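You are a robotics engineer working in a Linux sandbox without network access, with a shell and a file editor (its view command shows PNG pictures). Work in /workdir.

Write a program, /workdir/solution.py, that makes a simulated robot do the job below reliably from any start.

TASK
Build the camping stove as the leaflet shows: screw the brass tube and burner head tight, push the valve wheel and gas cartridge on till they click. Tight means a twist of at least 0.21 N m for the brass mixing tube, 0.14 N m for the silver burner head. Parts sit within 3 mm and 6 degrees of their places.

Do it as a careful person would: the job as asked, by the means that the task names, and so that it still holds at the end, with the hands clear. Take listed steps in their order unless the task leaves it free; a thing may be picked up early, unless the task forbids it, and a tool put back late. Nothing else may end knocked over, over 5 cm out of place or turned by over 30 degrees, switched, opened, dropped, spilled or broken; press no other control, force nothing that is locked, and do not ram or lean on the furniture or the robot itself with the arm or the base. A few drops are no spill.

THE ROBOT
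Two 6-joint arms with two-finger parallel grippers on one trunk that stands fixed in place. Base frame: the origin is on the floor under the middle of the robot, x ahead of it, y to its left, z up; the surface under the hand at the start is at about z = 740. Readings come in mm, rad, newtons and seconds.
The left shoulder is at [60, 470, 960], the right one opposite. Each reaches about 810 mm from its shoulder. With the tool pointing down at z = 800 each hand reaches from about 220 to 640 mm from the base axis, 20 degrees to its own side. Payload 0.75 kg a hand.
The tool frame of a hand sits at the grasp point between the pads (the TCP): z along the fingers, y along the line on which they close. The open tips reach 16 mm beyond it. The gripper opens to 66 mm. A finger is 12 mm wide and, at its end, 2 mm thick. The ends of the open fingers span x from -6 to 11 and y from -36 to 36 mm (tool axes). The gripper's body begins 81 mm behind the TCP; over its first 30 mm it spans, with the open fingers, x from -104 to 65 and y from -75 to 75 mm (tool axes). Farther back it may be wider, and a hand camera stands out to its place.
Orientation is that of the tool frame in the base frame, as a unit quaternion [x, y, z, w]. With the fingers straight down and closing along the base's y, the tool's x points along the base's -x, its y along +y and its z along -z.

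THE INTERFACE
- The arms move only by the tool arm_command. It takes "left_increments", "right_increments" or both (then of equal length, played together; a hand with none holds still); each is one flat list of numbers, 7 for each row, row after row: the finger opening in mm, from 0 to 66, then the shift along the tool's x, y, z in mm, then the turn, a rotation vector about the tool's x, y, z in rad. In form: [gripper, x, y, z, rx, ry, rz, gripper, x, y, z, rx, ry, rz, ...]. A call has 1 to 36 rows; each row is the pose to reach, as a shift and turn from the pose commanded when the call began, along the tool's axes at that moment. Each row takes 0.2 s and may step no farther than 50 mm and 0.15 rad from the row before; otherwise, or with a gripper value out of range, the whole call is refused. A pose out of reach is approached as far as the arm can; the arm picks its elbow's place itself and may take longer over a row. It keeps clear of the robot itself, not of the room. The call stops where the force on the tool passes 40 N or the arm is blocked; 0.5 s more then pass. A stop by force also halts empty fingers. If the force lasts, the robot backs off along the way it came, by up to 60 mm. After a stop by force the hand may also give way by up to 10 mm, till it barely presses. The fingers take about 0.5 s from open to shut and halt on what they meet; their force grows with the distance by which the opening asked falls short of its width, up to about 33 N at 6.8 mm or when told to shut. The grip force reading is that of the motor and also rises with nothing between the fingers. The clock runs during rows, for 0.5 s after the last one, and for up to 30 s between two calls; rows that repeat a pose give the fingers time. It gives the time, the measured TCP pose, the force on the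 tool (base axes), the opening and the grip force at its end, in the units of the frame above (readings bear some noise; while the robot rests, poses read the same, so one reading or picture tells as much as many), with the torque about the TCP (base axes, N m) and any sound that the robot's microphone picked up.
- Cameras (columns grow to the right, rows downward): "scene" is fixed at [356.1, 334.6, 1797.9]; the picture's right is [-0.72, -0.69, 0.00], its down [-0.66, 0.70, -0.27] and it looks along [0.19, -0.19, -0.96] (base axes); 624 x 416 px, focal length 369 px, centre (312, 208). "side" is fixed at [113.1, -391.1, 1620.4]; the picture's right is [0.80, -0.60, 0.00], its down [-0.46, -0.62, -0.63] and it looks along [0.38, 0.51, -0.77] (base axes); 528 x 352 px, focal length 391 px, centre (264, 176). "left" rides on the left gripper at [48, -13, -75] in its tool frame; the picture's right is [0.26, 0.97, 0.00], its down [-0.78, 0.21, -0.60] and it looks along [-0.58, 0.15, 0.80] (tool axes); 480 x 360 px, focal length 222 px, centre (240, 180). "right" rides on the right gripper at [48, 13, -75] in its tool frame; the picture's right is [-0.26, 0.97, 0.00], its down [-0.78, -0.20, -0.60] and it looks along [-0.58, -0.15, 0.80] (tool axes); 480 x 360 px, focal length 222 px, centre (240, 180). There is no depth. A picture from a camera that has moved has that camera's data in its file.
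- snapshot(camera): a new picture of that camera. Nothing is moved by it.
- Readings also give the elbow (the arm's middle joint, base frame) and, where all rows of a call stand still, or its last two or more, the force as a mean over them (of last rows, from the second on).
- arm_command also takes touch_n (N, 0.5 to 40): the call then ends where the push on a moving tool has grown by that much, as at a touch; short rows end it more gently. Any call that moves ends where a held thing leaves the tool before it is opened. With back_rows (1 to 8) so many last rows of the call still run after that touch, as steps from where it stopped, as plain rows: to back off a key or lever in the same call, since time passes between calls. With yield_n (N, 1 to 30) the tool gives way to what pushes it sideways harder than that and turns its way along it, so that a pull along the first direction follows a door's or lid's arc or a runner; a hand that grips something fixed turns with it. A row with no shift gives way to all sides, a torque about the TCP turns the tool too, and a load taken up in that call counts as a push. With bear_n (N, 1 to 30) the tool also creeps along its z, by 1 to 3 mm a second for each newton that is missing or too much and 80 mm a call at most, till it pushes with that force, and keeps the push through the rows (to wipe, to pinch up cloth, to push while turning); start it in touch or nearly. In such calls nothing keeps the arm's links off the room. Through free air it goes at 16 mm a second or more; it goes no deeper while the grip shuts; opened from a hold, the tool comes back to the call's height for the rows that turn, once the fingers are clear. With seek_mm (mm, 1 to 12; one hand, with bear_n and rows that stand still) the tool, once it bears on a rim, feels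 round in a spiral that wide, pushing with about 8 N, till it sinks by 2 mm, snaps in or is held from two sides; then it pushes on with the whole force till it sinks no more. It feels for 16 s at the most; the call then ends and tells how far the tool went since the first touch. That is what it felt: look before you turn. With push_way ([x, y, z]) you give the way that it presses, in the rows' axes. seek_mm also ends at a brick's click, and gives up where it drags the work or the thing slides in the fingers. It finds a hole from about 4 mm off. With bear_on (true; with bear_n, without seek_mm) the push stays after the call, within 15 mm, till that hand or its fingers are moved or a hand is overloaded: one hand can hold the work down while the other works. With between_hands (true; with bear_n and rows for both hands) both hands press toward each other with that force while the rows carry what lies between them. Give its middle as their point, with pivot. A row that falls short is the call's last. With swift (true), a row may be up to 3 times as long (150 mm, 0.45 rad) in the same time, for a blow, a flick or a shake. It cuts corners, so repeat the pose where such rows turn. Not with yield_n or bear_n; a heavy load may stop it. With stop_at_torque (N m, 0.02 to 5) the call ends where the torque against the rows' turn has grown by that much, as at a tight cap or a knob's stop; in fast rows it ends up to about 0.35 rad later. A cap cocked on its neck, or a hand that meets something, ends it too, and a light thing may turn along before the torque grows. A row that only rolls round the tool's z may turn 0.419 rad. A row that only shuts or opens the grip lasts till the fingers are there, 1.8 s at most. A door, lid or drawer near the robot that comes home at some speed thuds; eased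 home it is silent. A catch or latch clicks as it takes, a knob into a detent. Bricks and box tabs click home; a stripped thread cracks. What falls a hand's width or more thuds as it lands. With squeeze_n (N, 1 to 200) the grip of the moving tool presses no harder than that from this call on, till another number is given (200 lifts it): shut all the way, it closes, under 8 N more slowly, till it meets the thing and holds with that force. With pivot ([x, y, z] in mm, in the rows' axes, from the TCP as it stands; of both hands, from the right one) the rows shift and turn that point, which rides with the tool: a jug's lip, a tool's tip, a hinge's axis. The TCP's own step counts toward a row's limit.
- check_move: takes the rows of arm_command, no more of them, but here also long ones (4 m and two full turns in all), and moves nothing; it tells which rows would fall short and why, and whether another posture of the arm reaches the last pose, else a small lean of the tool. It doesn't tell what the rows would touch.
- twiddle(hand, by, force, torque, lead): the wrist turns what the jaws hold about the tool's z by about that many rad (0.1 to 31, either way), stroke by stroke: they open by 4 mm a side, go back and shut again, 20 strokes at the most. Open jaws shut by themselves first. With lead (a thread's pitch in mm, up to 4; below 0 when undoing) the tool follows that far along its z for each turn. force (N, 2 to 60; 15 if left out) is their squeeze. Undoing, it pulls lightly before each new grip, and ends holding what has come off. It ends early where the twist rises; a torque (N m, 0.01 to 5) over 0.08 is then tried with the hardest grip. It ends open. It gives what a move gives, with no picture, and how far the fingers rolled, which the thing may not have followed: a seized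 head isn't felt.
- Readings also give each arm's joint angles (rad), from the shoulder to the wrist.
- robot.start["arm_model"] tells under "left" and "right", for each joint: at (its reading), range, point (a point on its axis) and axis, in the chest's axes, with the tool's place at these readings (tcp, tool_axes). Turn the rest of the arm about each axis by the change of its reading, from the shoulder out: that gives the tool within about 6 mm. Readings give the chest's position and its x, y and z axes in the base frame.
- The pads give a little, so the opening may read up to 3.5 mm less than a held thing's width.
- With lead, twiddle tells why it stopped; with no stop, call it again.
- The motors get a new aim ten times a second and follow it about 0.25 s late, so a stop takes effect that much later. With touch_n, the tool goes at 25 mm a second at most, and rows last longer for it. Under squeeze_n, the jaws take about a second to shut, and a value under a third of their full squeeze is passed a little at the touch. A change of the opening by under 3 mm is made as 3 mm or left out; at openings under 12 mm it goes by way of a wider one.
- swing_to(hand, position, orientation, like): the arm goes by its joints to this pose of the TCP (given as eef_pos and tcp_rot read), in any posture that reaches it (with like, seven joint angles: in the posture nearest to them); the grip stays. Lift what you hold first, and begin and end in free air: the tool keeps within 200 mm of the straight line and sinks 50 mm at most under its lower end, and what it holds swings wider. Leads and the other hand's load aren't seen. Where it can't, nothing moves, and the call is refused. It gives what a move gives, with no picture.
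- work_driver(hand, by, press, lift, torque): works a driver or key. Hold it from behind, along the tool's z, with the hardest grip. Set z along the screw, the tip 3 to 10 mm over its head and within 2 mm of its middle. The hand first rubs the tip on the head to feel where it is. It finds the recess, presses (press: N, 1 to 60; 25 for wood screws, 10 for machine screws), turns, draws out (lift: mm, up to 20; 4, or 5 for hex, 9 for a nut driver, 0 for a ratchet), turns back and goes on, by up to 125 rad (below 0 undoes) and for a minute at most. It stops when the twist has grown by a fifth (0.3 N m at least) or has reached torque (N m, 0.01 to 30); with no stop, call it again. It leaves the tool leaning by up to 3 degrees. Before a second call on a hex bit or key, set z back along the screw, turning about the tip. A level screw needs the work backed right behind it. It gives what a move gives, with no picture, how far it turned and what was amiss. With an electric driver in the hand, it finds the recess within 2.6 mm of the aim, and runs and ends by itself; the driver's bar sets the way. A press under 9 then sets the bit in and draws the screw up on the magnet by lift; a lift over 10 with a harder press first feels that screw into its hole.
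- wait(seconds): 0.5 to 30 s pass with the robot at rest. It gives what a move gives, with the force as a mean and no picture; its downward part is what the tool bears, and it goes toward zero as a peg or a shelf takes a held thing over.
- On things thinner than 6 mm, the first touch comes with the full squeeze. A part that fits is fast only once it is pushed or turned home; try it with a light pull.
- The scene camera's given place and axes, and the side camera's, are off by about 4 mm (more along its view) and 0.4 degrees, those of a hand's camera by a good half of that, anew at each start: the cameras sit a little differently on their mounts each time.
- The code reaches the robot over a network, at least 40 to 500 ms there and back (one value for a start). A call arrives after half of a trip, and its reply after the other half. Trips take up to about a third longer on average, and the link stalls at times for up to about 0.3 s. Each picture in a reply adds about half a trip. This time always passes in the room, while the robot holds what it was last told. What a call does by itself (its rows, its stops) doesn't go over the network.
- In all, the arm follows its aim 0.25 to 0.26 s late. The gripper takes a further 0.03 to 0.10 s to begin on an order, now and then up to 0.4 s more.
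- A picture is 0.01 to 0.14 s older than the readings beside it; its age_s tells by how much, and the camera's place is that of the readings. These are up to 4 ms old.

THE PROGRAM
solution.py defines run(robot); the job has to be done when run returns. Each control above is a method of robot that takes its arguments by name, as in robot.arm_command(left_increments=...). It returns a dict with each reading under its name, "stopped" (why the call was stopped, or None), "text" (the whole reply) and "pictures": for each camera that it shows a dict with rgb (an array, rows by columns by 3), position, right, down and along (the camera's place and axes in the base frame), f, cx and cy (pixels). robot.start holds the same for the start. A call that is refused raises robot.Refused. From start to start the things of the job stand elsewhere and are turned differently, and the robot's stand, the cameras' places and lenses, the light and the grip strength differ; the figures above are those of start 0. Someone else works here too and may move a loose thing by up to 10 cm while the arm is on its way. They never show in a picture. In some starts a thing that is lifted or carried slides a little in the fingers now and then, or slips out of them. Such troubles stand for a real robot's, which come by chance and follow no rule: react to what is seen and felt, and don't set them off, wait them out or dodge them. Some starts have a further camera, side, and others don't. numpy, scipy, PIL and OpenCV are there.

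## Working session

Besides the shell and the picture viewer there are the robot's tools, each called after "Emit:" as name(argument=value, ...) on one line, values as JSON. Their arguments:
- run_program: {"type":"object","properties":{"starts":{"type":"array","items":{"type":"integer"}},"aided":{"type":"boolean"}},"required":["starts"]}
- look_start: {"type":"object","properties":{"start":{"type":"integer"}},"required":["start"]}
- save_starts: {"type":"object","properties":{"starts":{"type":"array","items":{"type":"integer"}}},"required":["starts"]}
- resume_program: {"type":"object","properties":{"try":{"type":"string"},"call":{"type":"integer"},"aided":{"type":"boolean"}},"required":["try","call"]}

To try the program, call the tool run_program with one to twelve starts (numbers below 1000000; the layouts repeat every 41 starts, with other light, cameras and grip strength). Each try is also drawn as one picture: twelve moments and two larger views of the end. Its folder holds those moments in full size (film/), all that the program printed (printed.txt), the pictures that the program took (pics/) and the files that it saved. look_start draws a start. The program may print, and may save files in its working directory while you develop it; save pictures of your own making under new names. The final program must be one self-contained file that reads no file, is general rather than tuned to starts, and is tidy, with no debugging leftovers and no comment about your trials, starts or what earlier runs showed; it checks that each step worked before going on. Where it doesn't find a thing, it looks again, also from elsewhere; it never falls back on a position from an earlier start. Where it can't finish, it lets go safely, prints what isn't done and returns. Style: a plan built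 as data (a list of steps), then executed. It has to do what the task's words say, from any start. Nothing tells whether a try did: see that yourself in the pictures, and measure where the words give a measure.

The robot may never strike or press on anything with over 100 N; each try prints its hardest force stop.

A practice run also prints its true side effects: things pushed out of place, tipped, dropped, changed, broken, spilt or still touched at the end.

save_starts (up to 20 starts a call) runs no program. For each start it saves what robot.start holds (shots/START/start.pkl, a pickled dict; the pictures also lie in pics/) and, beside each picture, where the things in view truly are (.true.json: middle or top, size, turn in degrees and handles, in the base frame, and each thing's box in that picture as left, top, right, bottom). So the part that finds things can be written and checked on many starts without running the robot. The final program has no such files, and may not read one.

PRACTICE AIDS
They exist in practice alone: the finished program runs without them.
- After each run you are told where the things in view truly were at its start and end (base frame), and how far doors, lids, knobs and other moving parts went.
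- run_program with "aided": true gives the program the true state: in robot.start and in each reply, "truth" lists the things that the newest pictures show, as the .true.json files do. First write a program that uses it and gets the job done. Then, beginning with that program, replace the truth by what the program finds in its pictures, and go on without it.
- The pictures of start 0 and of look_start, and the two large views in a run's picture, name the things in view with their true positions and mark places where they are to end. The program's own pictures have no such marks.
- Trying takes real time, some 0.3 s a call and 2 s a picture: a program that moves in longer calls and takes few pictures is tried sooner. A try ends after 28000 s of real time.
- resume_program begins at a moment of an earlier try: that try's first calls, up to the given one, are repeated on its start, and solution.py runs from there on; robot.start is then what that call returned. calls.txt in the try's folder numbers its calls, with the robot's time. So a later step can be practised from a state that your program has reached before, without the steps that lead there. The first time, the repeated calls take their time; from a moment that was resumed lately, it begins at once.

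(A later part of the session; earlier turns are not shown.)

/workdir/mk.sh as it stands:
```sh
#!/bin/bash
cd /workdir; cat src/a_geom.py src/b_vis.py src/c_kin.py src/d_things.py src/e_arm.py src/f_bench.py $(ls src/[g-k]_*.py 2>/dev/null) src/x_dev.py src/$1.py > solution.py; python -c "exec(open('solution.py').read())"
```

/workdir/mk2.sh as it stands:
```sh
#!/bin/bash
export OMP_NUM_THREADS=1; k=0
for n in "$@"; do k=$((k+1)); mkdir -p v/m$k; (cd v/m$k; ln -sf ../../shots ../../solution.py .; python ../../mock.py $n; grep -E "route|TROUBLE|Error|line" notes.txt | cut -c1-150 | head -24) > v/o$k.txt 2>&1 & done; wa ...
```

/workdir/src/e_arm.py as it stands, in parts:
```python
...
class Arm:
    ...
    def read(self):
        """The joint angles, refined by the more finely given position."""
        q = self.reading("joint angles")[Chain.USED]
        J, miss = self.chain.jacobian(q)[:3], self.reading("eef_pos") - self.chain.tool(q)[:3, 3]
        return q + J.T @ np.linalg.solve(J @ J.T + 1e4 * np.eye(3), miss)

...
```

```bash
cd /workdir && ./mk.sh e14 && cat src/i_skill.py
```

```text
# ---------------------------------------------------------------- taking and carrying
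class Carrier:
    """Takes parts, passes them on and sets them down."""

    def __init__(self, robot):
        self.robot, self.bench = robot, Bench(robot)
        self.things, self.planner, self.finder = self.bench.things, Planner(self.bench), Finder(self.bench)

    def hover(self, arm, T, near=None):
        """Takes a hand through free air to a pose, in a posture like near."""
        q = arm.solve(T, near)
        try:
            if q is None:
                raise Trouble(f"the {arm.side} hand can't reach that far")
            self.bench.travel(arm, q)
        except Trouble:
            self.planner.awkward += [(arm, near)] * (near is not None)
            raise

    def pick(self, thing, way):
        """Takes a part in the planned way: from where it stands, or from the other hand."""
        arm, giver, out = way.arm, thing.holder, way_out(thing)
        if giver is arm:
            return
        self.seize(thing, way)
        if giver:
            self.withdraw(giver, SORTS[thing.shape].opening)
            self.bench.park(giver)
        elif thing.shape is CARTRIDGE and arm.chain.stretch(arm.chain.tool(arm.q)) > 545:
            arm.haul()
        else:
            arm.glide(pose(out) @ arm.tool(), pace=0.4, free=False)
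            NOTE("lifted", thing.T[2, 3], arm.gap)

    def seize(self, thing, way):
        """Shuts a hand on a part."""
        arm, bench, sort, giver = way.arm, self.bench, SORTS[thing.shape], thing.holder
        thing.relabel(way.turn)
        if not giver:
            bench.park(bench.other(arm))
        arm.opening = sort.opening
        self.hover(arm, thing.T @ way.grasp @ shift(z=-45), way.q)
        for back in (12, 0) if sort.flat else (20, 8, 0):
            picture = bench.look(arm)
            # A plate shows only its edge from here; the fingers will set it straight.
            if not sort.flat and not bench.measure(arm, picture, thing, sort.doubt, least=0.35):
                thing.lose()
                raise Trouble(f"the {thing.name} isn't where it was")
            arm.glide(thing.T @ way.grasp @ shift(z=-back), pace=0.5)
        arm.settle(thing.T @ way.grasp)
        arm.grip(0)
        NOTE("pick", arm.side, thing.name, "gap", arm.gap, "off", gap(thing.T @ way.grasp, arm.tool()) * [1, 1, 1, 57, 57, 57])
        arm.least_gap = max(0.25, sort.width - 4.5)
        if not arm.least_gap < arm.gap < sort.width + 2:
            if not giver:
                thing.lose()
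            raise Trouble(f"the fingers shut to {arm.gap:.0f} mm on the {thing.name}")
        self.take(arm, thing)

    def take(self, arm, thing):
        """Notes that the hand holds a part, which the fingers have centred and set straight."""
        rest = inv(arm.tool()) @ thing.T
        held = put(inv(rest), PADS) * [SORTS[thing.shape].flat, 0, 1]
        at = put(rest, held) * [1, 0, 1]
        rest = pose(R=rot(np.cross(rest[:3, 1] * np.sign(rest[1, 1]), EY))) @ rest
        rest[:3, 3] += at - put(rest, held)
        thing.bearer, thing.rest, arm.held = arm, rest, thing
        thing.cov = self.in_hand(thing, 0.6, 0.8)

    def in_hand(self, thing, slide, swing):
        """The doubt about a held part that may slide (mm) and swing (degrees) between the pads."""
        return carried(spread(slide, 0.2, slide, 0.3, swing, 0.3), pose(-PADS) @ thing.rest)

    def check_hold(self, arm, picture, slide=1.2):
        """Sees how the held part sits in the fingers: about as it did, or slid. A plate shows only its edge."""
        thing, fit = arm.held, None
        for doubt in [(0.3, 0.4)] if SORTS[thing.shape].flat else [(slide, 2.5), (4, 7)]:
            other = self.bench.fit(arm, picture, thing, cov=thing.cov + self.in_hand(thing, *doubt))
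            TRACE("far" if doubt[0] == 4 else "near", arm, other)
            if other.support > (fit.support + 0.07 if fit else 0.33):
                fit = other
        if fit:
            thing.rest, thing.cov = thing.rest @ nudge(fit.x), fit.cov

    def show(self, thing):
        """Holds a plate up for the other hand's camera, which sees its face, and so how it sits in the fingers."""
        bench, arm = self.bench, thing.holder
        other, point = bench.other(arm), put(inv(arm.board), (340, arm.chain.shoulder[1] / 8, 950))
        self.hover(arm, pose(point) @ turn(EZ, arm.bearing(point)) @ DOWN)
        bench.look(arm)
        if bench.visit(other, put(thing.T, thing.shape.ball[0]), 0, 0.2, 190):
            picture, across = bench.look(other), spread(0.8, 0.8, 0.8, 0.4, 0.4, 0.4)
            still, slid = thing.cov + self.in_hand(thing, 0.5, 1), thing.cov + self.in_hand(thing, 5, 12)
            fit = max((bench.fit(other, picture, thing, cov=doubt + 2 * across) for doubt in (still, slid)),
                      key=lambda fit: fit.merit)
            TRACE("shown", other, fit)
            if fit.support > 0.45:
                doubt = still if fit.x @ np.linalg.solve(still + across, fit.x) < 12 else slid
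                gain = doubt @ np.linalg.inv(doubt + across + fit.cov)
                NOTE("  slid" if doubt is slid else "  still", gain @ fit.x * [1, 1, 1, 57, 57, 57])
                thing.rest, thing.cov = thing.rest @ nudge(gain @ fit.x), doubt - gain @ doubt
        bench.park(other)

    def withdraw(self, arm, opening):
        """Opens the hand and backs it away."""
        arm.held, before = None, arm.gap
        arm.relax()
        arm.grip(opening)
        PEEK(self, arm, "open")
        tool = arm.tool()
        if arm.gap - before < 4:  # the fingers barely clear the part
            arm.glide(tool @ shift(z=-9), partly=True, pace=0.2, free=False)
            PEEK(self, arm, "9")
            arm.glide(tool @ shift(z=-18), partly=True, pace=0.2, free=False)
            PEEK(self, arm, "18")
        arm.glide(tool @ shift(z=-45), partly=True, pace=0.5, free=False)

    def let_go(self, thing, bearer, cov, T):
        arm = thing.holder
        thing.lay(bearer, cov, T)
        self.withdraw(arm, SORTS[thing.shape].opening)

    def set_down(self, thing, way):
        """Stands the held part on the board."""
        arm = way.arm
        self.hover(arm, pose(LIFT) @ way.T @ inv(thing.rest), way.q)
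        self.check_hold(arm, self.bench.look(arm))
        arm.glide(shift(z=5) @ way.T @ inv(thing.rest), pace=0.5)
        for depth in (3, 6, 9):
            arm.glide(shift(z=-depth) @ way.T @ inv(thing.rest), pace=0.25, free=False)
            if thing.T[2, 3] - way.T[2, 3] > 2 - depth:
                break
        NOTE("set down", thing.name, gap(way.T, thing.T))
        if thing.T[2, 3] - way.T[2, 3] > 6 and not SORTS[thing.shape].flat:
            self.planner.blocked.append(way.T[:3, 3])
            raise Trouble(f"the {thing.name} doesn't come down on the board")
        self.let_go(thing, None, spread(2, 2, 0.2, 0.2, 0.2, 2), pose([*thing.T[:2, 3], way.T[2, 3]], way.T[:3, :3]))

    def pass_on(self, thing, giving, taking):
        """Hands a part from one hand to the other."""
        self.hover(giving.arm, giving.T @ inv(thing.rest), giving.q)
        self.check_hold(giving.arm, self.bench.look(giving.arm))
        self.pick(thing, taking)

    def fetch(self, thing, seat):
        """Gets a part into a hand that can bring it to its seat; gives the way to hold it there."""
        planner, flat = self.planner, SORTS[thing.shape].flat
        sets = planner.options(thing, seat.T, seat.out)
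        for way in sets.values():
            way.cost += 2.5 * (flat and blind(way.grasp))
        for patience in (3, 50, 50, 50, 50):
            if flat and thing.holder:
                self.show(thing)
            takes = planner.takes(thing)
            if not takes or not sets:
                break
            cost, take, way = planner.direct(takes, planner.carries(thing, seat.T, seat.out) if thing.holder else sets)
            if cost > patience + sum(min(way.cost for way in ways.values()) for ways in (takes, sets)):
                relay, first, stop = (planner.meeting if flat else planner.halt)(thing, takes, sets)
                NOTE("relay", relay, "direct", cost)
                if relay + 1 < cost:
                    self.pick(thing, first)
                    if flat:
                        self.pass_on(thing, *stop)
                    else:
                        self.set_down(thing, stop)
                    continue
            if not take:
                break
            NOTE("direct", cost, "stretch", way.arm.chain.stretch(way.arm.chain.tool(way.q)), "tilt", np.arccos(-way.grasp[2, 2]) / DEG, "lean", way.lean[0, 2] / DEG)
            if thing.holder:
                return way
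            self.pick(thing, take)
        raise Trouble(f"no hand can bring the {thing.name} to its place")


# ---------------------------------------------------------------- fitting parts together
NESTED = spread(0.7, 0.7, 0.4, 0.15, 0.15, 0.5)


class Seat:
    """Where a part belongs on its bearer. It meets the rim that high (mm along z), and is inside below that.

    coaxing lists the moves that lead it over the rim: to a depth (with a turn), or with a force.
    """

    def __init__(self, bearer, rest, rim, inside, coaxing):
        self.bearer, self.rest, self.rim, self.inside, self.coaxing = bearer, rest, rim, inside, coaxing
        self.lift, self.lean = LIFT * (1 - self.T[2, 2]), np.eye(4)
        self.out = self.T[:3, 2] * (rim + 8) + self.lift

    @property
    def T(self):
        return self.bearer.T @ self.rest

    def at(self, spot, height, angle=0.0):
        """The pose of a part on its way in: at a spot beside the axis, at a height, turned by an angle."""
        return self.T @ shift(*spot, height) @ turn(EZ, angle) @ self.lean

    def contains(self, thing, margin=0):
        return np.linalg.norm(gap(self.T, thing.T)[:3]) < self.rim + margin

    def holds(self, off, lenience):
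        """Whether a part that is off its seat by this shift and turn counts as sitting right."""
        return (np.abs(off) < lenience * np.array([2.5, 2.5, 2.0, 8 * DEG, 2.7 * DEG, np.inf])).all()


class Fitter(Carrier):
    """Leads parts into their seats and brings them home."""

    def sight(self, arm, seat):
        """Looks where the stove is; gives the picture."""
        bench = self.bench
        picture = bench.look(arm)
        bench.measure(arm, picture, self.things["body"], NESTED, least=0.4)
        if seat.bearer.shape is DISH:
            bench.measure(arm, picture, seat.bearer, spread(0.2, 0.2, 0.1, 0.1, 0.1, 0.5), least=0.4)
        return picture

    def toward(self, thing, seat, aim, height, angle=0.0, **options):
        """Brings the held part to a spot beside its seat's axis; gives where it is then."""
        thing.holder.glide(seat.at(aim, height, angle) @ inv(thing.rest), partly=True, **options)
        NOTE("  toward", aim, height, "->", gap(seat.T, thing.T) * [1, 1, 1, 57, 57, 57], thing.holder.reading("wrist_force"))
        return gap(seat.T, thing.T)[:3]

    def push(self, thing, seat, force):
        """Pushes the held part along its seat's axis with a force; gives where it is then.

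        A level part is pushed high up and held down, lest it prise the stove up.
        """
        arm, at, level = thing.holder, gap(seat.T, thing.T), 1 - seat.T[2, 2]
        q = arm.solve(seat.at(at[:2] / 2, at[2] - 1) @ inv(thing.rest), arm.q)
        point = put(inv(arm.tool()), thing.T[:3, 3] + 50 * level * EZ)
        arm.bear(arm.q if q is None else q, -force * seat.T[:3, 2] - 3 * level * EZ, point)
        NOTE("  push", force, "->", gap(seat.T, thing.T) * [1, 1, 1, 57, 57, 57], arm.reading("wrist_force"))
        return gap(seat.T, thing.T)[:3]

    def gate(self, thing, way, seat):
        """The tool's pose from which the held part goes straight toward its seat; as far out as is easy."""
        arm = way.arm
        for far in (60, 45, 30, 16):
            T = pose(seat.lift) @ seat.at((0, 0), seat.rim + far) @ inv(thing.rest)
            q = arm.solve(T, way.q)
            if q is not None and self.planner.strain(arm, q) < self.planner.strain(arm, way.q) + 1 \
                    and self.bench.clearance(arm, q, load=(thing.shape, thing.rest)) > 7:
                break
        return T

    def insert(self, thing, way, seat):
        """Leads the held part into its seat. Where it stands on the rim, the next likeliest spot is tried."""
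        arm, flat = way.arm, SORTS[thing.shape].flat
        thing.relabel(inv(way.turn))
        seat.lean = way.lean
        spots, play = lattice((-6, 6), (-6, 6), 0, 0.25)[..., :2], np.array([1.7 if flat else 1.2, 1.2])
        odds, (aim, drift) = (1 + ((spots / play) ** 2).sum(2)) ** -2, np.zeros((2, 2))
        self.hover(arm, self.gate(thing, way, seat), way.q)
        self.check_hold(arm, self.sight(arm, seat))
        self.toward(thing, seat, aim, seat.rim + 10, pace=0.4)
        for n in range(3 if flat else 8):
            self.toward(thing, seat, aim - drift, seat.rim + 5, pace=0.3)
            self.check_hold(arm, self.sight(arm, seat), 0.4 if n else 1.2)
            arm.settle(seat.at(aim - drift, seat.rim + 3), thing.rest, slack=(0.6, 0.45, 1.5))
            NOTE("  try", n, aim, drift, gap(seat.T, thing.T)[:3])
            stops = []
            for kind, amount, angle in seat.coaxing:
                if kind == "depth":
                    stops.append(self.toward(thing, seat, aim - drift, seat.rim - amount, angle, pace=0.2, free=False))
                else:
                    stops.append(self.push(thing, seat, amount))
                if stops[-1][2] < seat.inside:
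                    # A plate may have gone down beside its socket.
                    if not flat or abs(stops[-1][1]) < 3.2:
                        return
                    break
            for at in stops:
                odds *= 1 - 0.6 * np.exp(-(((spots - at[:2]) / play) ** 4).sum(2))
            drift = (drift + 0.4 * (stops[0][:2] - aim).clip(-2, 2)).clip(-2, 2)
            aim = spots.reshape(-1, 2)[cv2.GaussianBlur(odds, (0, 0), 3.5).argmax()]
            arm.relax()
            self.toward(thing, seat, stops[0][:2], seat.rim + 11, pace=0.4, free=False)
            if flat and abs(stops[-1][2] - seat.rim) > 2.5:  # it has moved in the fingers
                break
        raise Trouble(f"the {thing.name} doesn't go into its seat")

    def hold(self, thing):
        """Sees to it that a hand holds a part where it is."""
        if not thing.holder:
            ways = self.planner.options(thing, thing.T, 0 * LIFT).values()
            if not ways:
                raise Trouble(f"no hand gets at the {thing.name}")
            way = min(ways, key=lambda way: way.cost)
            self.seize(thing, way)
            thing.relabel(inv(way.turn))
            self.bench.listen()

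    def leave(self, thing, seat):
        """Lets go of a part in its seat, and sees that it stays there; if in doubt, from other sides too."""
        arm = thing.holder
        self.let_go(thing, seat.bearer, SORTS[thing.shape].doubt, seat.T)
        found = [self.seat_fit(arm, self.sight(arm, seat), thing, seat)]
        if found[0] is None or not seat.holds(found[0], 1.5):
            found = self.look_round(arm, {thing: seat})[thing]
        if not self.judge(thing, seat, found):
            raise Trouble(f"the {thing.name} doesn't sit right")

    def seat_fit(self, arm, picture, thing, seat):
        """How far a part is off its seat by a picture, or None; a plate has the play to lean to either side."""
        pivot, flat = shift(z=4), SORTS[thing.shape].flat
        doubt = carried(spread(0.6, 0.4, 1 if flat else 2.5, 1.5, 4, 1.0), inv(pivot))
        fits = [self.bench.fit(arm, picture, thing, seat.T @ pivot @ turn(EX, lean * DEG) @ inv(pivot), doubt)
                for lean in ((-4.5, 0, 4.5) if flat else (0,))]
        fit = max(fits, key=lambda fit: fit.support)
        TRACE(thing.name, arm, fit)
        NOTE("seated", thing.name, gap(seat.T, arm.camera() @ fit.T) * [1, 1, 1, 57, 57, 57], np.sqrt(np.diag(fit.cov)[[2, 4]]) * [1, 57], fit.support)
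        return gap(seat.T, arm.camera() @ fit.T) if fit.support > 0.42 and fit.count > 20 else None

    def look_round(self, arm, seats):
        """Looks at some parts in their seats from above and from two sides; gives what each view tells of each."""
        bench, found = self.bench, {thing: [] for thing in seats}
        point = np.mean([seat.T[:3, 3] for seat in seats.values()], 0) + [0, 0, 30]
        bench.park(bench.other(arm))
        arm.opening = 66.0
        for heading, tilt in ((0.8, 0.2), (0, -0.4), (-0.8, 0.2)):
            if bench.visit(arm, point, heading, tilt, 190):
                picture = self.sight(arm, next(iter(seats.values())))
                for thing, seat in seats.items():
                    found[thing].append(self.seat_fit(arm, picture, thing, seat))
        return found

    def judge(self, thing, seat, found):
        """Notes where a part is by some views, and tells whether it sits right."""
        seen = [off for off in found if off is not None]
        if not seen:
            thing.lose()
            return False
        off = np.median(seen, 0)
        thing.lay(seat.bearer, spread(0.4, 0.4, 0.4, 1, 1, 0.5), seat.T @ nudge(off))
        NOTE("judged", thing.name, off * [1, 1, 1, 57, 57, 57], len(seen))
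        return seat.holds(off, 1 if len(seen) > 1 else 1.5)

    def lay_in(self, thing, seat):
        """Lets a part down to the floor of its seat."""
        self.push(thing, seat, 5)
        self.leave(thing, seat)

    def screw_on(self, thing, seat, thread, twist, least):
        """Stands a part on its thread and screws it down, if possible to twist, and at least to least (N m)."""
        if thing.holder:
            self.push(thing, seat, 5)
            self.let_go(thing, seat.bearer, spread(0.3, 0.3, 1, 0.3, 0.3, 0.01), seat.T @ shift(z=thread))
        reached = self.screw(thing, seat, twist)
        NOTE("most", reached)
        if reached < least:
            raise Trouble(f"the {thing.name} has only come to {reached:.2f} N m")
        thing.lay(seat.bearer, FIRM, seat.T)

    def swing(self, arm, axis, tool, start, end, **options):
        """Takes the tool round the z axis of a frame, between two angles from its pose tool."""
        q, path = arm.q, []
        for angle in np.linspace(start, end, int(abs(end - start) / 0.05) + 2)[1:]:
            q = arm.solve(axis @ turn(EZ, angle) @ inv(axis) @ tool, q)
            if q is None:
                break
            path.append(q)
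        if path:
            arm.follow(path, **options)

    def twist(self, arm):
        """The twist that the hand puts on an upright part: the torque on its last joint, less the friction."""
        along = arm.chain.tool(arm.q)[:3, 2]
        torques = [arm.reading("moment") @ along]
        while abs(np.mean(torques)) > 0.15 + 0.025 * len(torques) and len(torques) < 6:
            arm.note(self.robot.wait(seconds=0.5))
            torques.append(arm.reading("moment") @ along)
        return (np.mean(torques) * np.sign(along[2]) - 0.04) / abs(along[2])

    def screw(self, thing, seat, goal):
        """Turns a part that stands on its thread, stroke by stroke, till the twist is goal; gives the most that it was."""
        sort, bench = SORTS[thing.shape], self.bench
        _, way, span = self.planner.stroke(thing)
        if way is None:
            raise Trouble(f"no hand can turn the {thing.name}")
        arm, most, spent = way.arm, 0.0, 0.0
        NOTE("stroke", arm.side, span, "tilt", np.arccos(-way.grasp[2, 2]) / DEG, way.q)
        bench.park(bench.other(arm))
        arm.opening = sort.opening
        self.hover(arm, way.T @ way.grasp @ shift(z=-15), way.q)
        for _ in range(int(45 / span)):
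            if not bench.measure(arm, self.sight(arm, seat), thing, spread(0.2, 0.2, 1, 0.3, 0.3, 0.01), least=0.33):
                thing.lose()
                raise Trouble(f"the {thing.name} isn't on its thread")
            height, axis = gap(seat.T, thing.T)[2], pose(thing.T[:3, 3])
            tool = axis @ way.turn @ way.grasp
            arm.glide(tool, pace=0.4)
            arm.settle(tool)
            arm.grip(0)
            angle = twist = 0.0
            while angle < span and most < goal:
                step = min(1.0 if height > 3 else 0.15 if twist > 0.09 else 0.35, span - angle + 1e-6)
                self.swing(arm, axis, shift(z=-3 if height > 1.5 else -1) @ tool, -angle, -angle - step, pace=0.6, free=False)
                angle, twist = angle + step, self.twist(arm)
                NOTE("   turn", angle, "h", height, "twist", twist, "lag", (arm.aim - arm.q - arm.lag[:, 0])[5] * 1e3, gap(axis @ turn(EZ, -angle) @ inv(axis) @ tool, arm.tool())[:3], arm.reading("wrist_force"))
                spent += step * (twist > 0.12)
                if height < 2.8 or spent > 1.5:
                    most = max(most, twist)
            arm.relax()
            arm.grip(sort.opening)
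            if most >= goal or spent > 3:
                break
            self.swing(arm, axis, shift(z=1) @ tool, -angle, 0)
        self.withdraw(arm, sort.opening)
        return most

    def click_on(self, thing, seat):
        """Leaves the wheel on its stem and pushes on its top with shut fingers till it snaps home.

        The stove gives way till its gas socket rests on the board, and is eased back afterward.
        """
        if thing.holder:
            self.toward(thing, seat, (0, 0), -1, pace=0.2, free=False)
            self.let_go(thing, seat.bearer, FIRM, seat.T)
        if self.bench.snapped():
            return
        way = min(self.planner.options(thing, thing.T, 0 * LIFT).values(), key=lambda way: way.cost, default=None)
        if way is None:
            raise Trouble(f"no hand can push the {thing.name}")
        arm, R, hinge = way.arm, (way.T @ way.grasp)[:3, :3], seat.bearer.T @ shift(0, -50, 4)
        tip = np.array([3.2 - np.clip(30 * R[2, 0], -5.7, 5.7), 0, 17])

        def touching(lean, depth):
            top = put(hinge @ turn(EX, lean * DEG) @ inv(hinge) @ thing.T, (0, 0, 16.85 - depth))
            return pose(top - R @ tip, R)

        self.bench.park(self.bench.other(arm))
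        arm.opening = SORTS[thing.shape].opening
        self.hover(arm, touching(0, -25), way.q)
        if not self.bench.measure(arm, self.sight(arm, seat), thing, spread(0.5, 0.5, 1.5, 0.5, 0.5, 0.01), least=0.3):
            thing.lose()
            raise Trouble(f"the {thing.name} isn't on its stem")
        arm.grip(0)
        arm.glide(touching(0, -5), pace=0.4)
        arm.settle(touching(0, -5))
        with suppress(Stopped):
            for lean in (0, 3, 6, 9):
                arm.glide(touching(lean, 2), pace=0.2, free=False)
            q = arm.q
            for force in range(12, 40, 3):
                if not self.bench.snapped():
                    arm.bear(q, rot(EX * 5 * DEG) @ -EZ * force, tip)
                    NOTE("  thumb", force, gap(arm.tool(q), arm.tool())[:3], arm.reading("wrist_force"))
        arm.relax()
        for lean, depth in ((6, -1), (3, -1), (0, -1), (0, -30)):
            arm.glide(touching(lean, depth), pace=0.2 if depth > -5 else 0.5, free=False)
        if not self.bench.snapped():
            raise Trouble(f"the {thing.name} doesn't click")
        thing.lay(seat.bearer, FIRM, seat.T)

    def plug_in(self, thing, seat):
        """Pushes the cartridge till it snaps home, and lays it on the board."""
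        again = not thing.holder
        self.hold(thing)
        with suppress(Stopped):
            for force in range(8, 39, 2):
                if self.bench.snapped() or self.push(thing, seat, force)[2] < -6:
                    break
        if not (again or self.bench.snapped()):
            raise Trouble(f"the {thing.name} doesn't click")
        PEEK(self, thing.holder, "snapped")
        self.push(thing, seat, 3)
        PEEK(self, thing.holder, "eased")
        self.leave(thing, seat)
```

```bash
cd /workdir && cat src/j_plan.py && cat mock.py
```

```text
# ---------------------------------------------------------------- the job
# Ways to coax a part over its seat's rim: (to a depth in mm, or with a force in N; amount; turn in rad).
STRAIGHT = [("depth", 6, 0), ("depth", 9, 0), ("force", 7, 0)]
TURNING = [("depth", 6, 0), ("depth", 9, -0.12), ("depth", 10, 0.12), ("depth", 10, 0), ("force", 14, 0)]
LEVEL = [("depth", 3, 0), ("force", 3, 0), ("force", 6, 0), ("force", 9, 0)]

# The leaflet's steps: the part, what bears it, its seat (pose, rim, inside, coaxing), and how it is brought home.
Step = namedtuple("Step", "part bearer seat finish options", defaults=[{}])
PLAN = [
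    Step("dish", "body", (shift(z=38.44) @ turn(EZ, np.pi / 2), 10.8, 2.5, STRAIGHT), Fitter.lay_in),
    Step("tube", "body", (shift(z=50.44), 12.3, 6.5, TURNING), Fitter.screw_on, dict(thread=3.7, twist=0.26, least=0.16)),
    # The head sits on the tube, so its twist goes through the tube's thread, too.
    Step("head", "body", (shift(z=76.4), 9, 6.9, TURNING), Fitter.screw_on, dict(thread=5.5, twist=0.3, least=0.26)),
    Step("wheel", "body", (shift(0, -94.1, 52.6), 9.9, 6, TURNING), Fitter.click_on),
    *[Step(f"pot arm {k + 1}", "dish", (ARM_MOUTHS[j] @ shift(z=-11), 11, 6.3, STRAIGHT), Fitter.lay_in)
      for k, j in enumerate((2, 0, 1))],
    *[Step(f"petal {k + 1}", "dish", (PETAL_MOUTHS[j] @ shift(z=-10), 10, 5.3, STRAIGHT), Fitter.lay_in)
      for k, j in enumerate((3, 2, 1, 0, 4, 5))],
    Step("cartridge", "body", (shift(0, -116.6, 33) @ turn(EX, np.pi / 2), 8.3, 6.2, LEVEL), Fitter.plug_in),
]


class Builder(Fitter):
    """Gets ready, carries out the steps, and deals with what goes wrong."""

    def prepare(self):
        bench = self.bench
        for arm in bench.arms:
            arm.begin()
        self.finder.find_board()
        self.finder.survey()
        for arm in (bench.right, bench.left):
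            self.attempt(lambda: self.calibrate(arm))
        for thing in self.things.values():
            thing.landmark = thing.shape is BOARD
            if thing.shape in (PETAL, POT_ARM):
                thing.rest = pose(thing.rest[:3, 3])
        if bench.left.board[0, 3] > 490:
            first = self.finder.cameras[self.finder.fixed[0]]
            self.attempt(lambda: self.draw_near(first))
        for step in PLAN[1:4]:
            with suppress(Trouble):
                self.finder.locate(self.things[step.part])

    def calibrate(self, arm):
        """Looks at the stove and the racks from several sides, to learn how the readings err."""
        bench, seen = self.bench, 0
        bench.park(bench.other(arm))
        point = np.array([0, 50 if arm is bench.left else -30, 20])
        for heading, distance in ((0, 340), (1.0, 300), (-1.0, 290), (0, 230), (1.9, 260), (-1.9, 260), (-0.5, 200)):
            seen += bench.visit(arm, point, heading, 0.1, distance) and bench.look(arm).located
        if seen < 3:
            raise Trouble(f"the {arm.side} hand doesn't recognise the stove")

    def draw_near(self, first):
        """Swings a far board toward the robot by a rack, till the hands reach the stove's far side.

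        first is where the scene camera was at first in the board's frame; the stove goes 44 mm.
        """
        bench, arm, camera = self.bench, self.bench.left, self.finder.fixed[0]
        tool, corner = pinch(ARM_RACKS[-1][:3, 3] + 5.5 * EZ, -0.6, -np.pi / 2), shift(165, -500)
        bench.park(bench.right)
        arm.opening = 44.0
        self.hover(arm, tool @ shift(z=-75))
        for back in (20, 0):
            bench.look(arm)
            arm.glide(tool @ shift(z=-back), pace=0.5)
        arm.settle(tool)
        arm.grip(0)
        if not 22 < arm.gap < 30:
            raise Trouble("the fingers haven't got the board's rack")
        force, middle = 3.0, np.array([0, -34, 0])
        try:
            while force < 25:
                picture, now = self.finder.overview(camera, slid=4)
                left = 44.5 - np.linalg.norm(put(first @ inv(now), middle) - middle)
                NOTE("pull", force, left, gap(inv(first), inv(now)) * [1, 1, 1, 57, 57, 57], gap(tool, arm.tool()) * [1, 1, 1, 57, 57, 57], arm.reading("wrist_force"))
                before = arm.tool()[:3, 3]
                if left < 2 or np.linalg.norm(before - tool[:3, 3]) > 85:
                    break
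                lever, start, step = before - corner[:3, 3], tool[:3, 3] - corner[:3, 3], min(8, 1.3 * left)
                angle = np.arctan2(np.cross(start, lever)[2], start @ lever) + step / np.linalg.norm(lever)
                q = arm.solve(corner @ turn(EZ, angle) @ inv(corner) @ tool, arm.q)
                if q is None:
                    break
                arm.bear(q, force * unit(np.cross(EZ, lever)) - 3 * EZ, PADS)
                force += 2.4 * (1 - np.linalg.norm(arm.tool()[:3, 3] - before) / step)
            arm.relax()
            arm.grip(44)
        finally:
            picture, now = self.finder.overview(camera, slid=4)
            bench.shift_board(picture.given @ inv(now))
            self.finder.cameras = {camera: now}
            for hand in bench.arms:
                hand.unsettle(2)
        arm.glide(arm.tool() @ shift(z=-75), pace=0.5, free=False)

    def seat(self, step):
        return Seat(self.things[step.bearer], *step.seat)

    def carry_out(self, step):
        thing, seat = self.things[step.part], self.seat(step)
        NOTE("STEP", step.part)
        if thing.lost or not (SORTS[thing.shape].flat or thing.holder or seat.contains(thing)):
            self.finder.locate(thing)
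        if thing.holder or step.finish is Fitter.lay_in or not seat.contains(thing):
            way = self.fetch(thing, seat)
            self.bench.listen()
            self.insert(thing, way, seat)
        step.finish(self, thing, seat, **step.options)

    def review(self):
        """Looks over the parts that only stand in their sockets; gives the steps that have come undone."""
        NOTE("STEP", "review")
        steps = {self.things[step.part]: step for step in PLAN if step.bearer == "dish"}
        seats = {thing: self.seat(step) for thing, step in steps.items()}
        found = self.look_round(min(self.bench.arms, key=lambda arm: arm.distance(np.zeros(3))), seats)
        return [step for thing, step in steps.items() if not self.judge(thing, seats[thing], found[thing])]

    def attempt(self, action, step=None):
        """Does something, with several attempts if need be."""
        for more in reversed(range(5)):
            try:
                return action()
            except Trouble as trouble:
                NOTE("TROUBLE", trouble)
                if not more:
                    raise
                print(f"Trying again: {trouble}.")
                self.back_off(step)

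    def back_off(self, step):
        """Takes the hands out of the work; what is held stays held."""
        bench = self.bench
        for arm in sorted(bench.arms, key=lambda arm: arm.held is not None):
            with suppress(Trouble):
                if arm.held:
                    seat = self.seat(step)
                    out = seat.T[:3, 2] if seat.contains(arm.held, 20) else EZ
                    arm.relax()
                    arm.glide(pose(25 * out) @ arm.tool(), partly=True, pace=0.4, free=False)
                elif bench.clearance(arm, arm.q) < 15:
                    self.withdraw(arm, min(66, max(arm.opening, arm.gap + 18)))

    def clear_away(self):
        """Puts down what is still held and takes the hands away."""
        for arm in self.bench.arms:
            thing = arm.held
            for T in itertools.islice(self.planner.free_spots(thing), 30) if thing else ():
                for way in self.planner.carries(thing, T @ SORTS[thing.shape].rests[0], LIFT).values():
                    with suppress(Trouble):
                        self.set_down(thing, way)
                if not arm.held:
                    break
            with suppress(Trouble):
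                self.bench.park(arm)


def run(robot):
    builder, steps = Builder(robot), list(PLAN)
    try:
        builder.prepare()
        for _ in range(3):
            if steps:
                while steps:
                    builder.attempt(lambda: builder.carry_out(steps[0]), steps[0])
                    steps.pop(0)
                steps = builder.attempt(builder.review)
    except Trouble as trouble:
        print(f"Stopping: {trouble}.")
        builder.back_off(steps[0] if steps else None)
    builder.clear_away()
    print(f"Not done: {', '.join(step.part for step in steps)}." if steps else "The stove is built.")
"""kinematic stand-in for smoke tests: python mock.py START"""
import json,sys
exec(open('solution.py').read())
class Mock:
    class Refused(Exception): pass
    def __init__(s,n):
        s.start=pickle.load(open(f'shots/{n}/start.pkl','rb')); T=json.load(open(f'shots/{n}/pics/000_scene.true.json'))['things']
        names={t['name'] for t in T}
        s.start['truth']=T+[t for t in json.load(open(f'shots/{n}/pics/000_side.true.json'))['things'] if t['name'] not in names]
        s.C={k:Chain(s.start,k) for k in('left','right')}; s.r=dict(s.start); s.r['text']=''; s.calls=s.pics=0
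        s.q={k:np.array(s.start[k+'_joint angles'])[Chain.USED] for k in s.C}; s.g={k:66 for k in s.C}
    def reply(s):
        s.r=dict(s.r); s.calls+=1
        for k,C in s.C.items():
            s.r[k+'_joint angles']=np.insert(s.q[k],2,0); s.r[k+'_eef_pos']=C.tool(s.q[k])[:3,3]
            g=s.g[k]; B=BENCH[0]; a=B.left if k=='left' else B.right
            for t in B.things.values():
                if t.shape in SORTS and (t is a.held or t.shape.distance(put(inv(t.T)@a.tool(s.q[k]),[[3,0,10],[3,0,0]]),5)<2.5): g=max(g,SORTS[t.shape].width-1.2)
            if g<2 and TAG[0]=='': g=13
            s.r[k+'_finger_gap']=g
        return s.r
    def arm_command(s,**kw):
        for k,C in s.C.items():
            if k+'_increments' in kw:
                rows=np.array(kw[k+'_increments']).reshape(-1,7); T0=P=C.tool(s.q[k]); assert len(rows)<=36
                for r in rows:
                    T=T0@nudge(r[1:]); d=gap(P,T); assert np.linalg.norm(d[:3])<50 and np.linalg.norm(d[3:])<.15,d
                    s.q[k]=C.solve(T,s.q[k]); P=T; s.g[k]=r[0]; s.r['time_s']+=.2
                    assert (s.q[k]>C.low).all() and (s.q[k]<C.high).all(),s.q[k]
        s.r['time_s']+=.5; return s.reply()
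    def snapshot(s,camera): s.pics+=1; return s.start
    def wait(s,**k): return s.reply()
    twiddle=swing_to=wait
def _look(s,arm):
    s.robot._r.pics+=1; p=type('P',(),{})(); p.located=True; return p
Bench.look=_look; Bench.measure=lambda s,*a,**k:True; Arm.BANDS=Arm.BANDS*1e-3
def checkpoint(*a): pass
Carrier.check_hold=lambda *a:None
def _sf(s,arm,p,thing,seat): return np.array([0,0,0,0,.08*(TAG[0]=='review' and not hasattr(thing,'redone') and thing.name[-1] in os.environ.get('REDO','')),0])
_h=Fitter.hold
def _hold(s,t):
    if not t.holder: t.redone=1
    _h(s,t)
Fitter.hold=_hold
import os
def PEEK(*a): pass
Arm.SAG=0; WEIGHTS.clear()
Fitter.seat_fit=_sf
def TRACE(*a): pass
def tr(F): return {t['name'].split()[-1]:t for t in F.robot.start['truth']}
def fb(F): c=tr(F)['board']['centre']; F.true=shift(c[0],c[1]+60,755); F.bench.shift_board(F.true); F.cameras['scene']=inv(F.true)
def sv(F):
    for a in F.bench.arms: F.bench.park(a)
    for n in('dish','tube','head','wheel'):
        t=tr(F)[n]; th=F.bench.things[n]
        if th.lost: th.lay(None,LYING,inv(F.true)@shift(*t['centre'][:2],755)@turn(EZ,(t['yaw']+180)*DEG))
def loc(F,th): sv(F); assert F.close_look(th.T[:3,3]*[1,1,0],150+1.2*th.shape.ball[1])[0]
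def ov(F,name,slid=0):
    a=F.bench.left; v=a.chain.tool(a.q)[:3,3]-put(F.true,(165,-500,0)); an=np.arctan2(v[1],v[0])-np.arctan2(790,-260)
    p=type('P',(),{})(); p.given=np.eye(4); return p,inv(F.true@shift(165,-500)@turn(EZ,an)@shift(-165,500))
Finder.find_board=fb; Finder.survey=sv; Finder.locate=loc; Finder.overview=ov
Bench.snapped=lambda s:np.random.rand()<.3 or getattr(s,'sn',0)
_sn=Bench.snapped
def sn(s): s.sn=_sn(s); return s.sn
Bench.snapped=sn
def li(s): s.sn=0
Bench.listen=li; Fitter.twist=lambda s,a:.4
if __name__=='__main__':
  for n in sys.argv[1:]:
    m=Mock(int(n)); t0=time.time(); run(m); print('start',n,'calls',m.calls,'pics',m.pics,'robot s',round(m.r['time_s']),'cpu',round(time.time()-t0))
```

```bash
cd /workdir && sed -i 's/if g<2 and TAG\[0\]==.*/if g<2 and TAG[0]=="": g=26/' mock.py && cat >> mock.py.tmp <<'E'
E
rm -f mock.py.tmp
python - <<'E'
s=open('/workdir/mock.py').read()
s=s.replace("Carrier.check_hold=lambda *a:None","Carrier.check_hold=lambda *a:None\nBench.fit=lambda *a,**k:type('F',(),dict(merit=0,support=0))()")
open('/workdir/mock.py','w').write(s)
E
time REDO=3 ./mk2.sh 1 8
```

```text
Not done: pot arm 3, petal 3.
start 1 calls 533 pics 162 robot s 1504 cpu 91
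[892] route 0 13
[907] route 10 0
[991] route 9 1
[1023] route 9 1
[1056] route 1 9
[1090] route 1 8
Not done: pot arm 3, petal 3.
start 8 calls 458 pics 150 robot s 1315 cpu 80
[842] route 5 4
real	1m31.674s
user	2m50.384s
sys	0m0.104s
```

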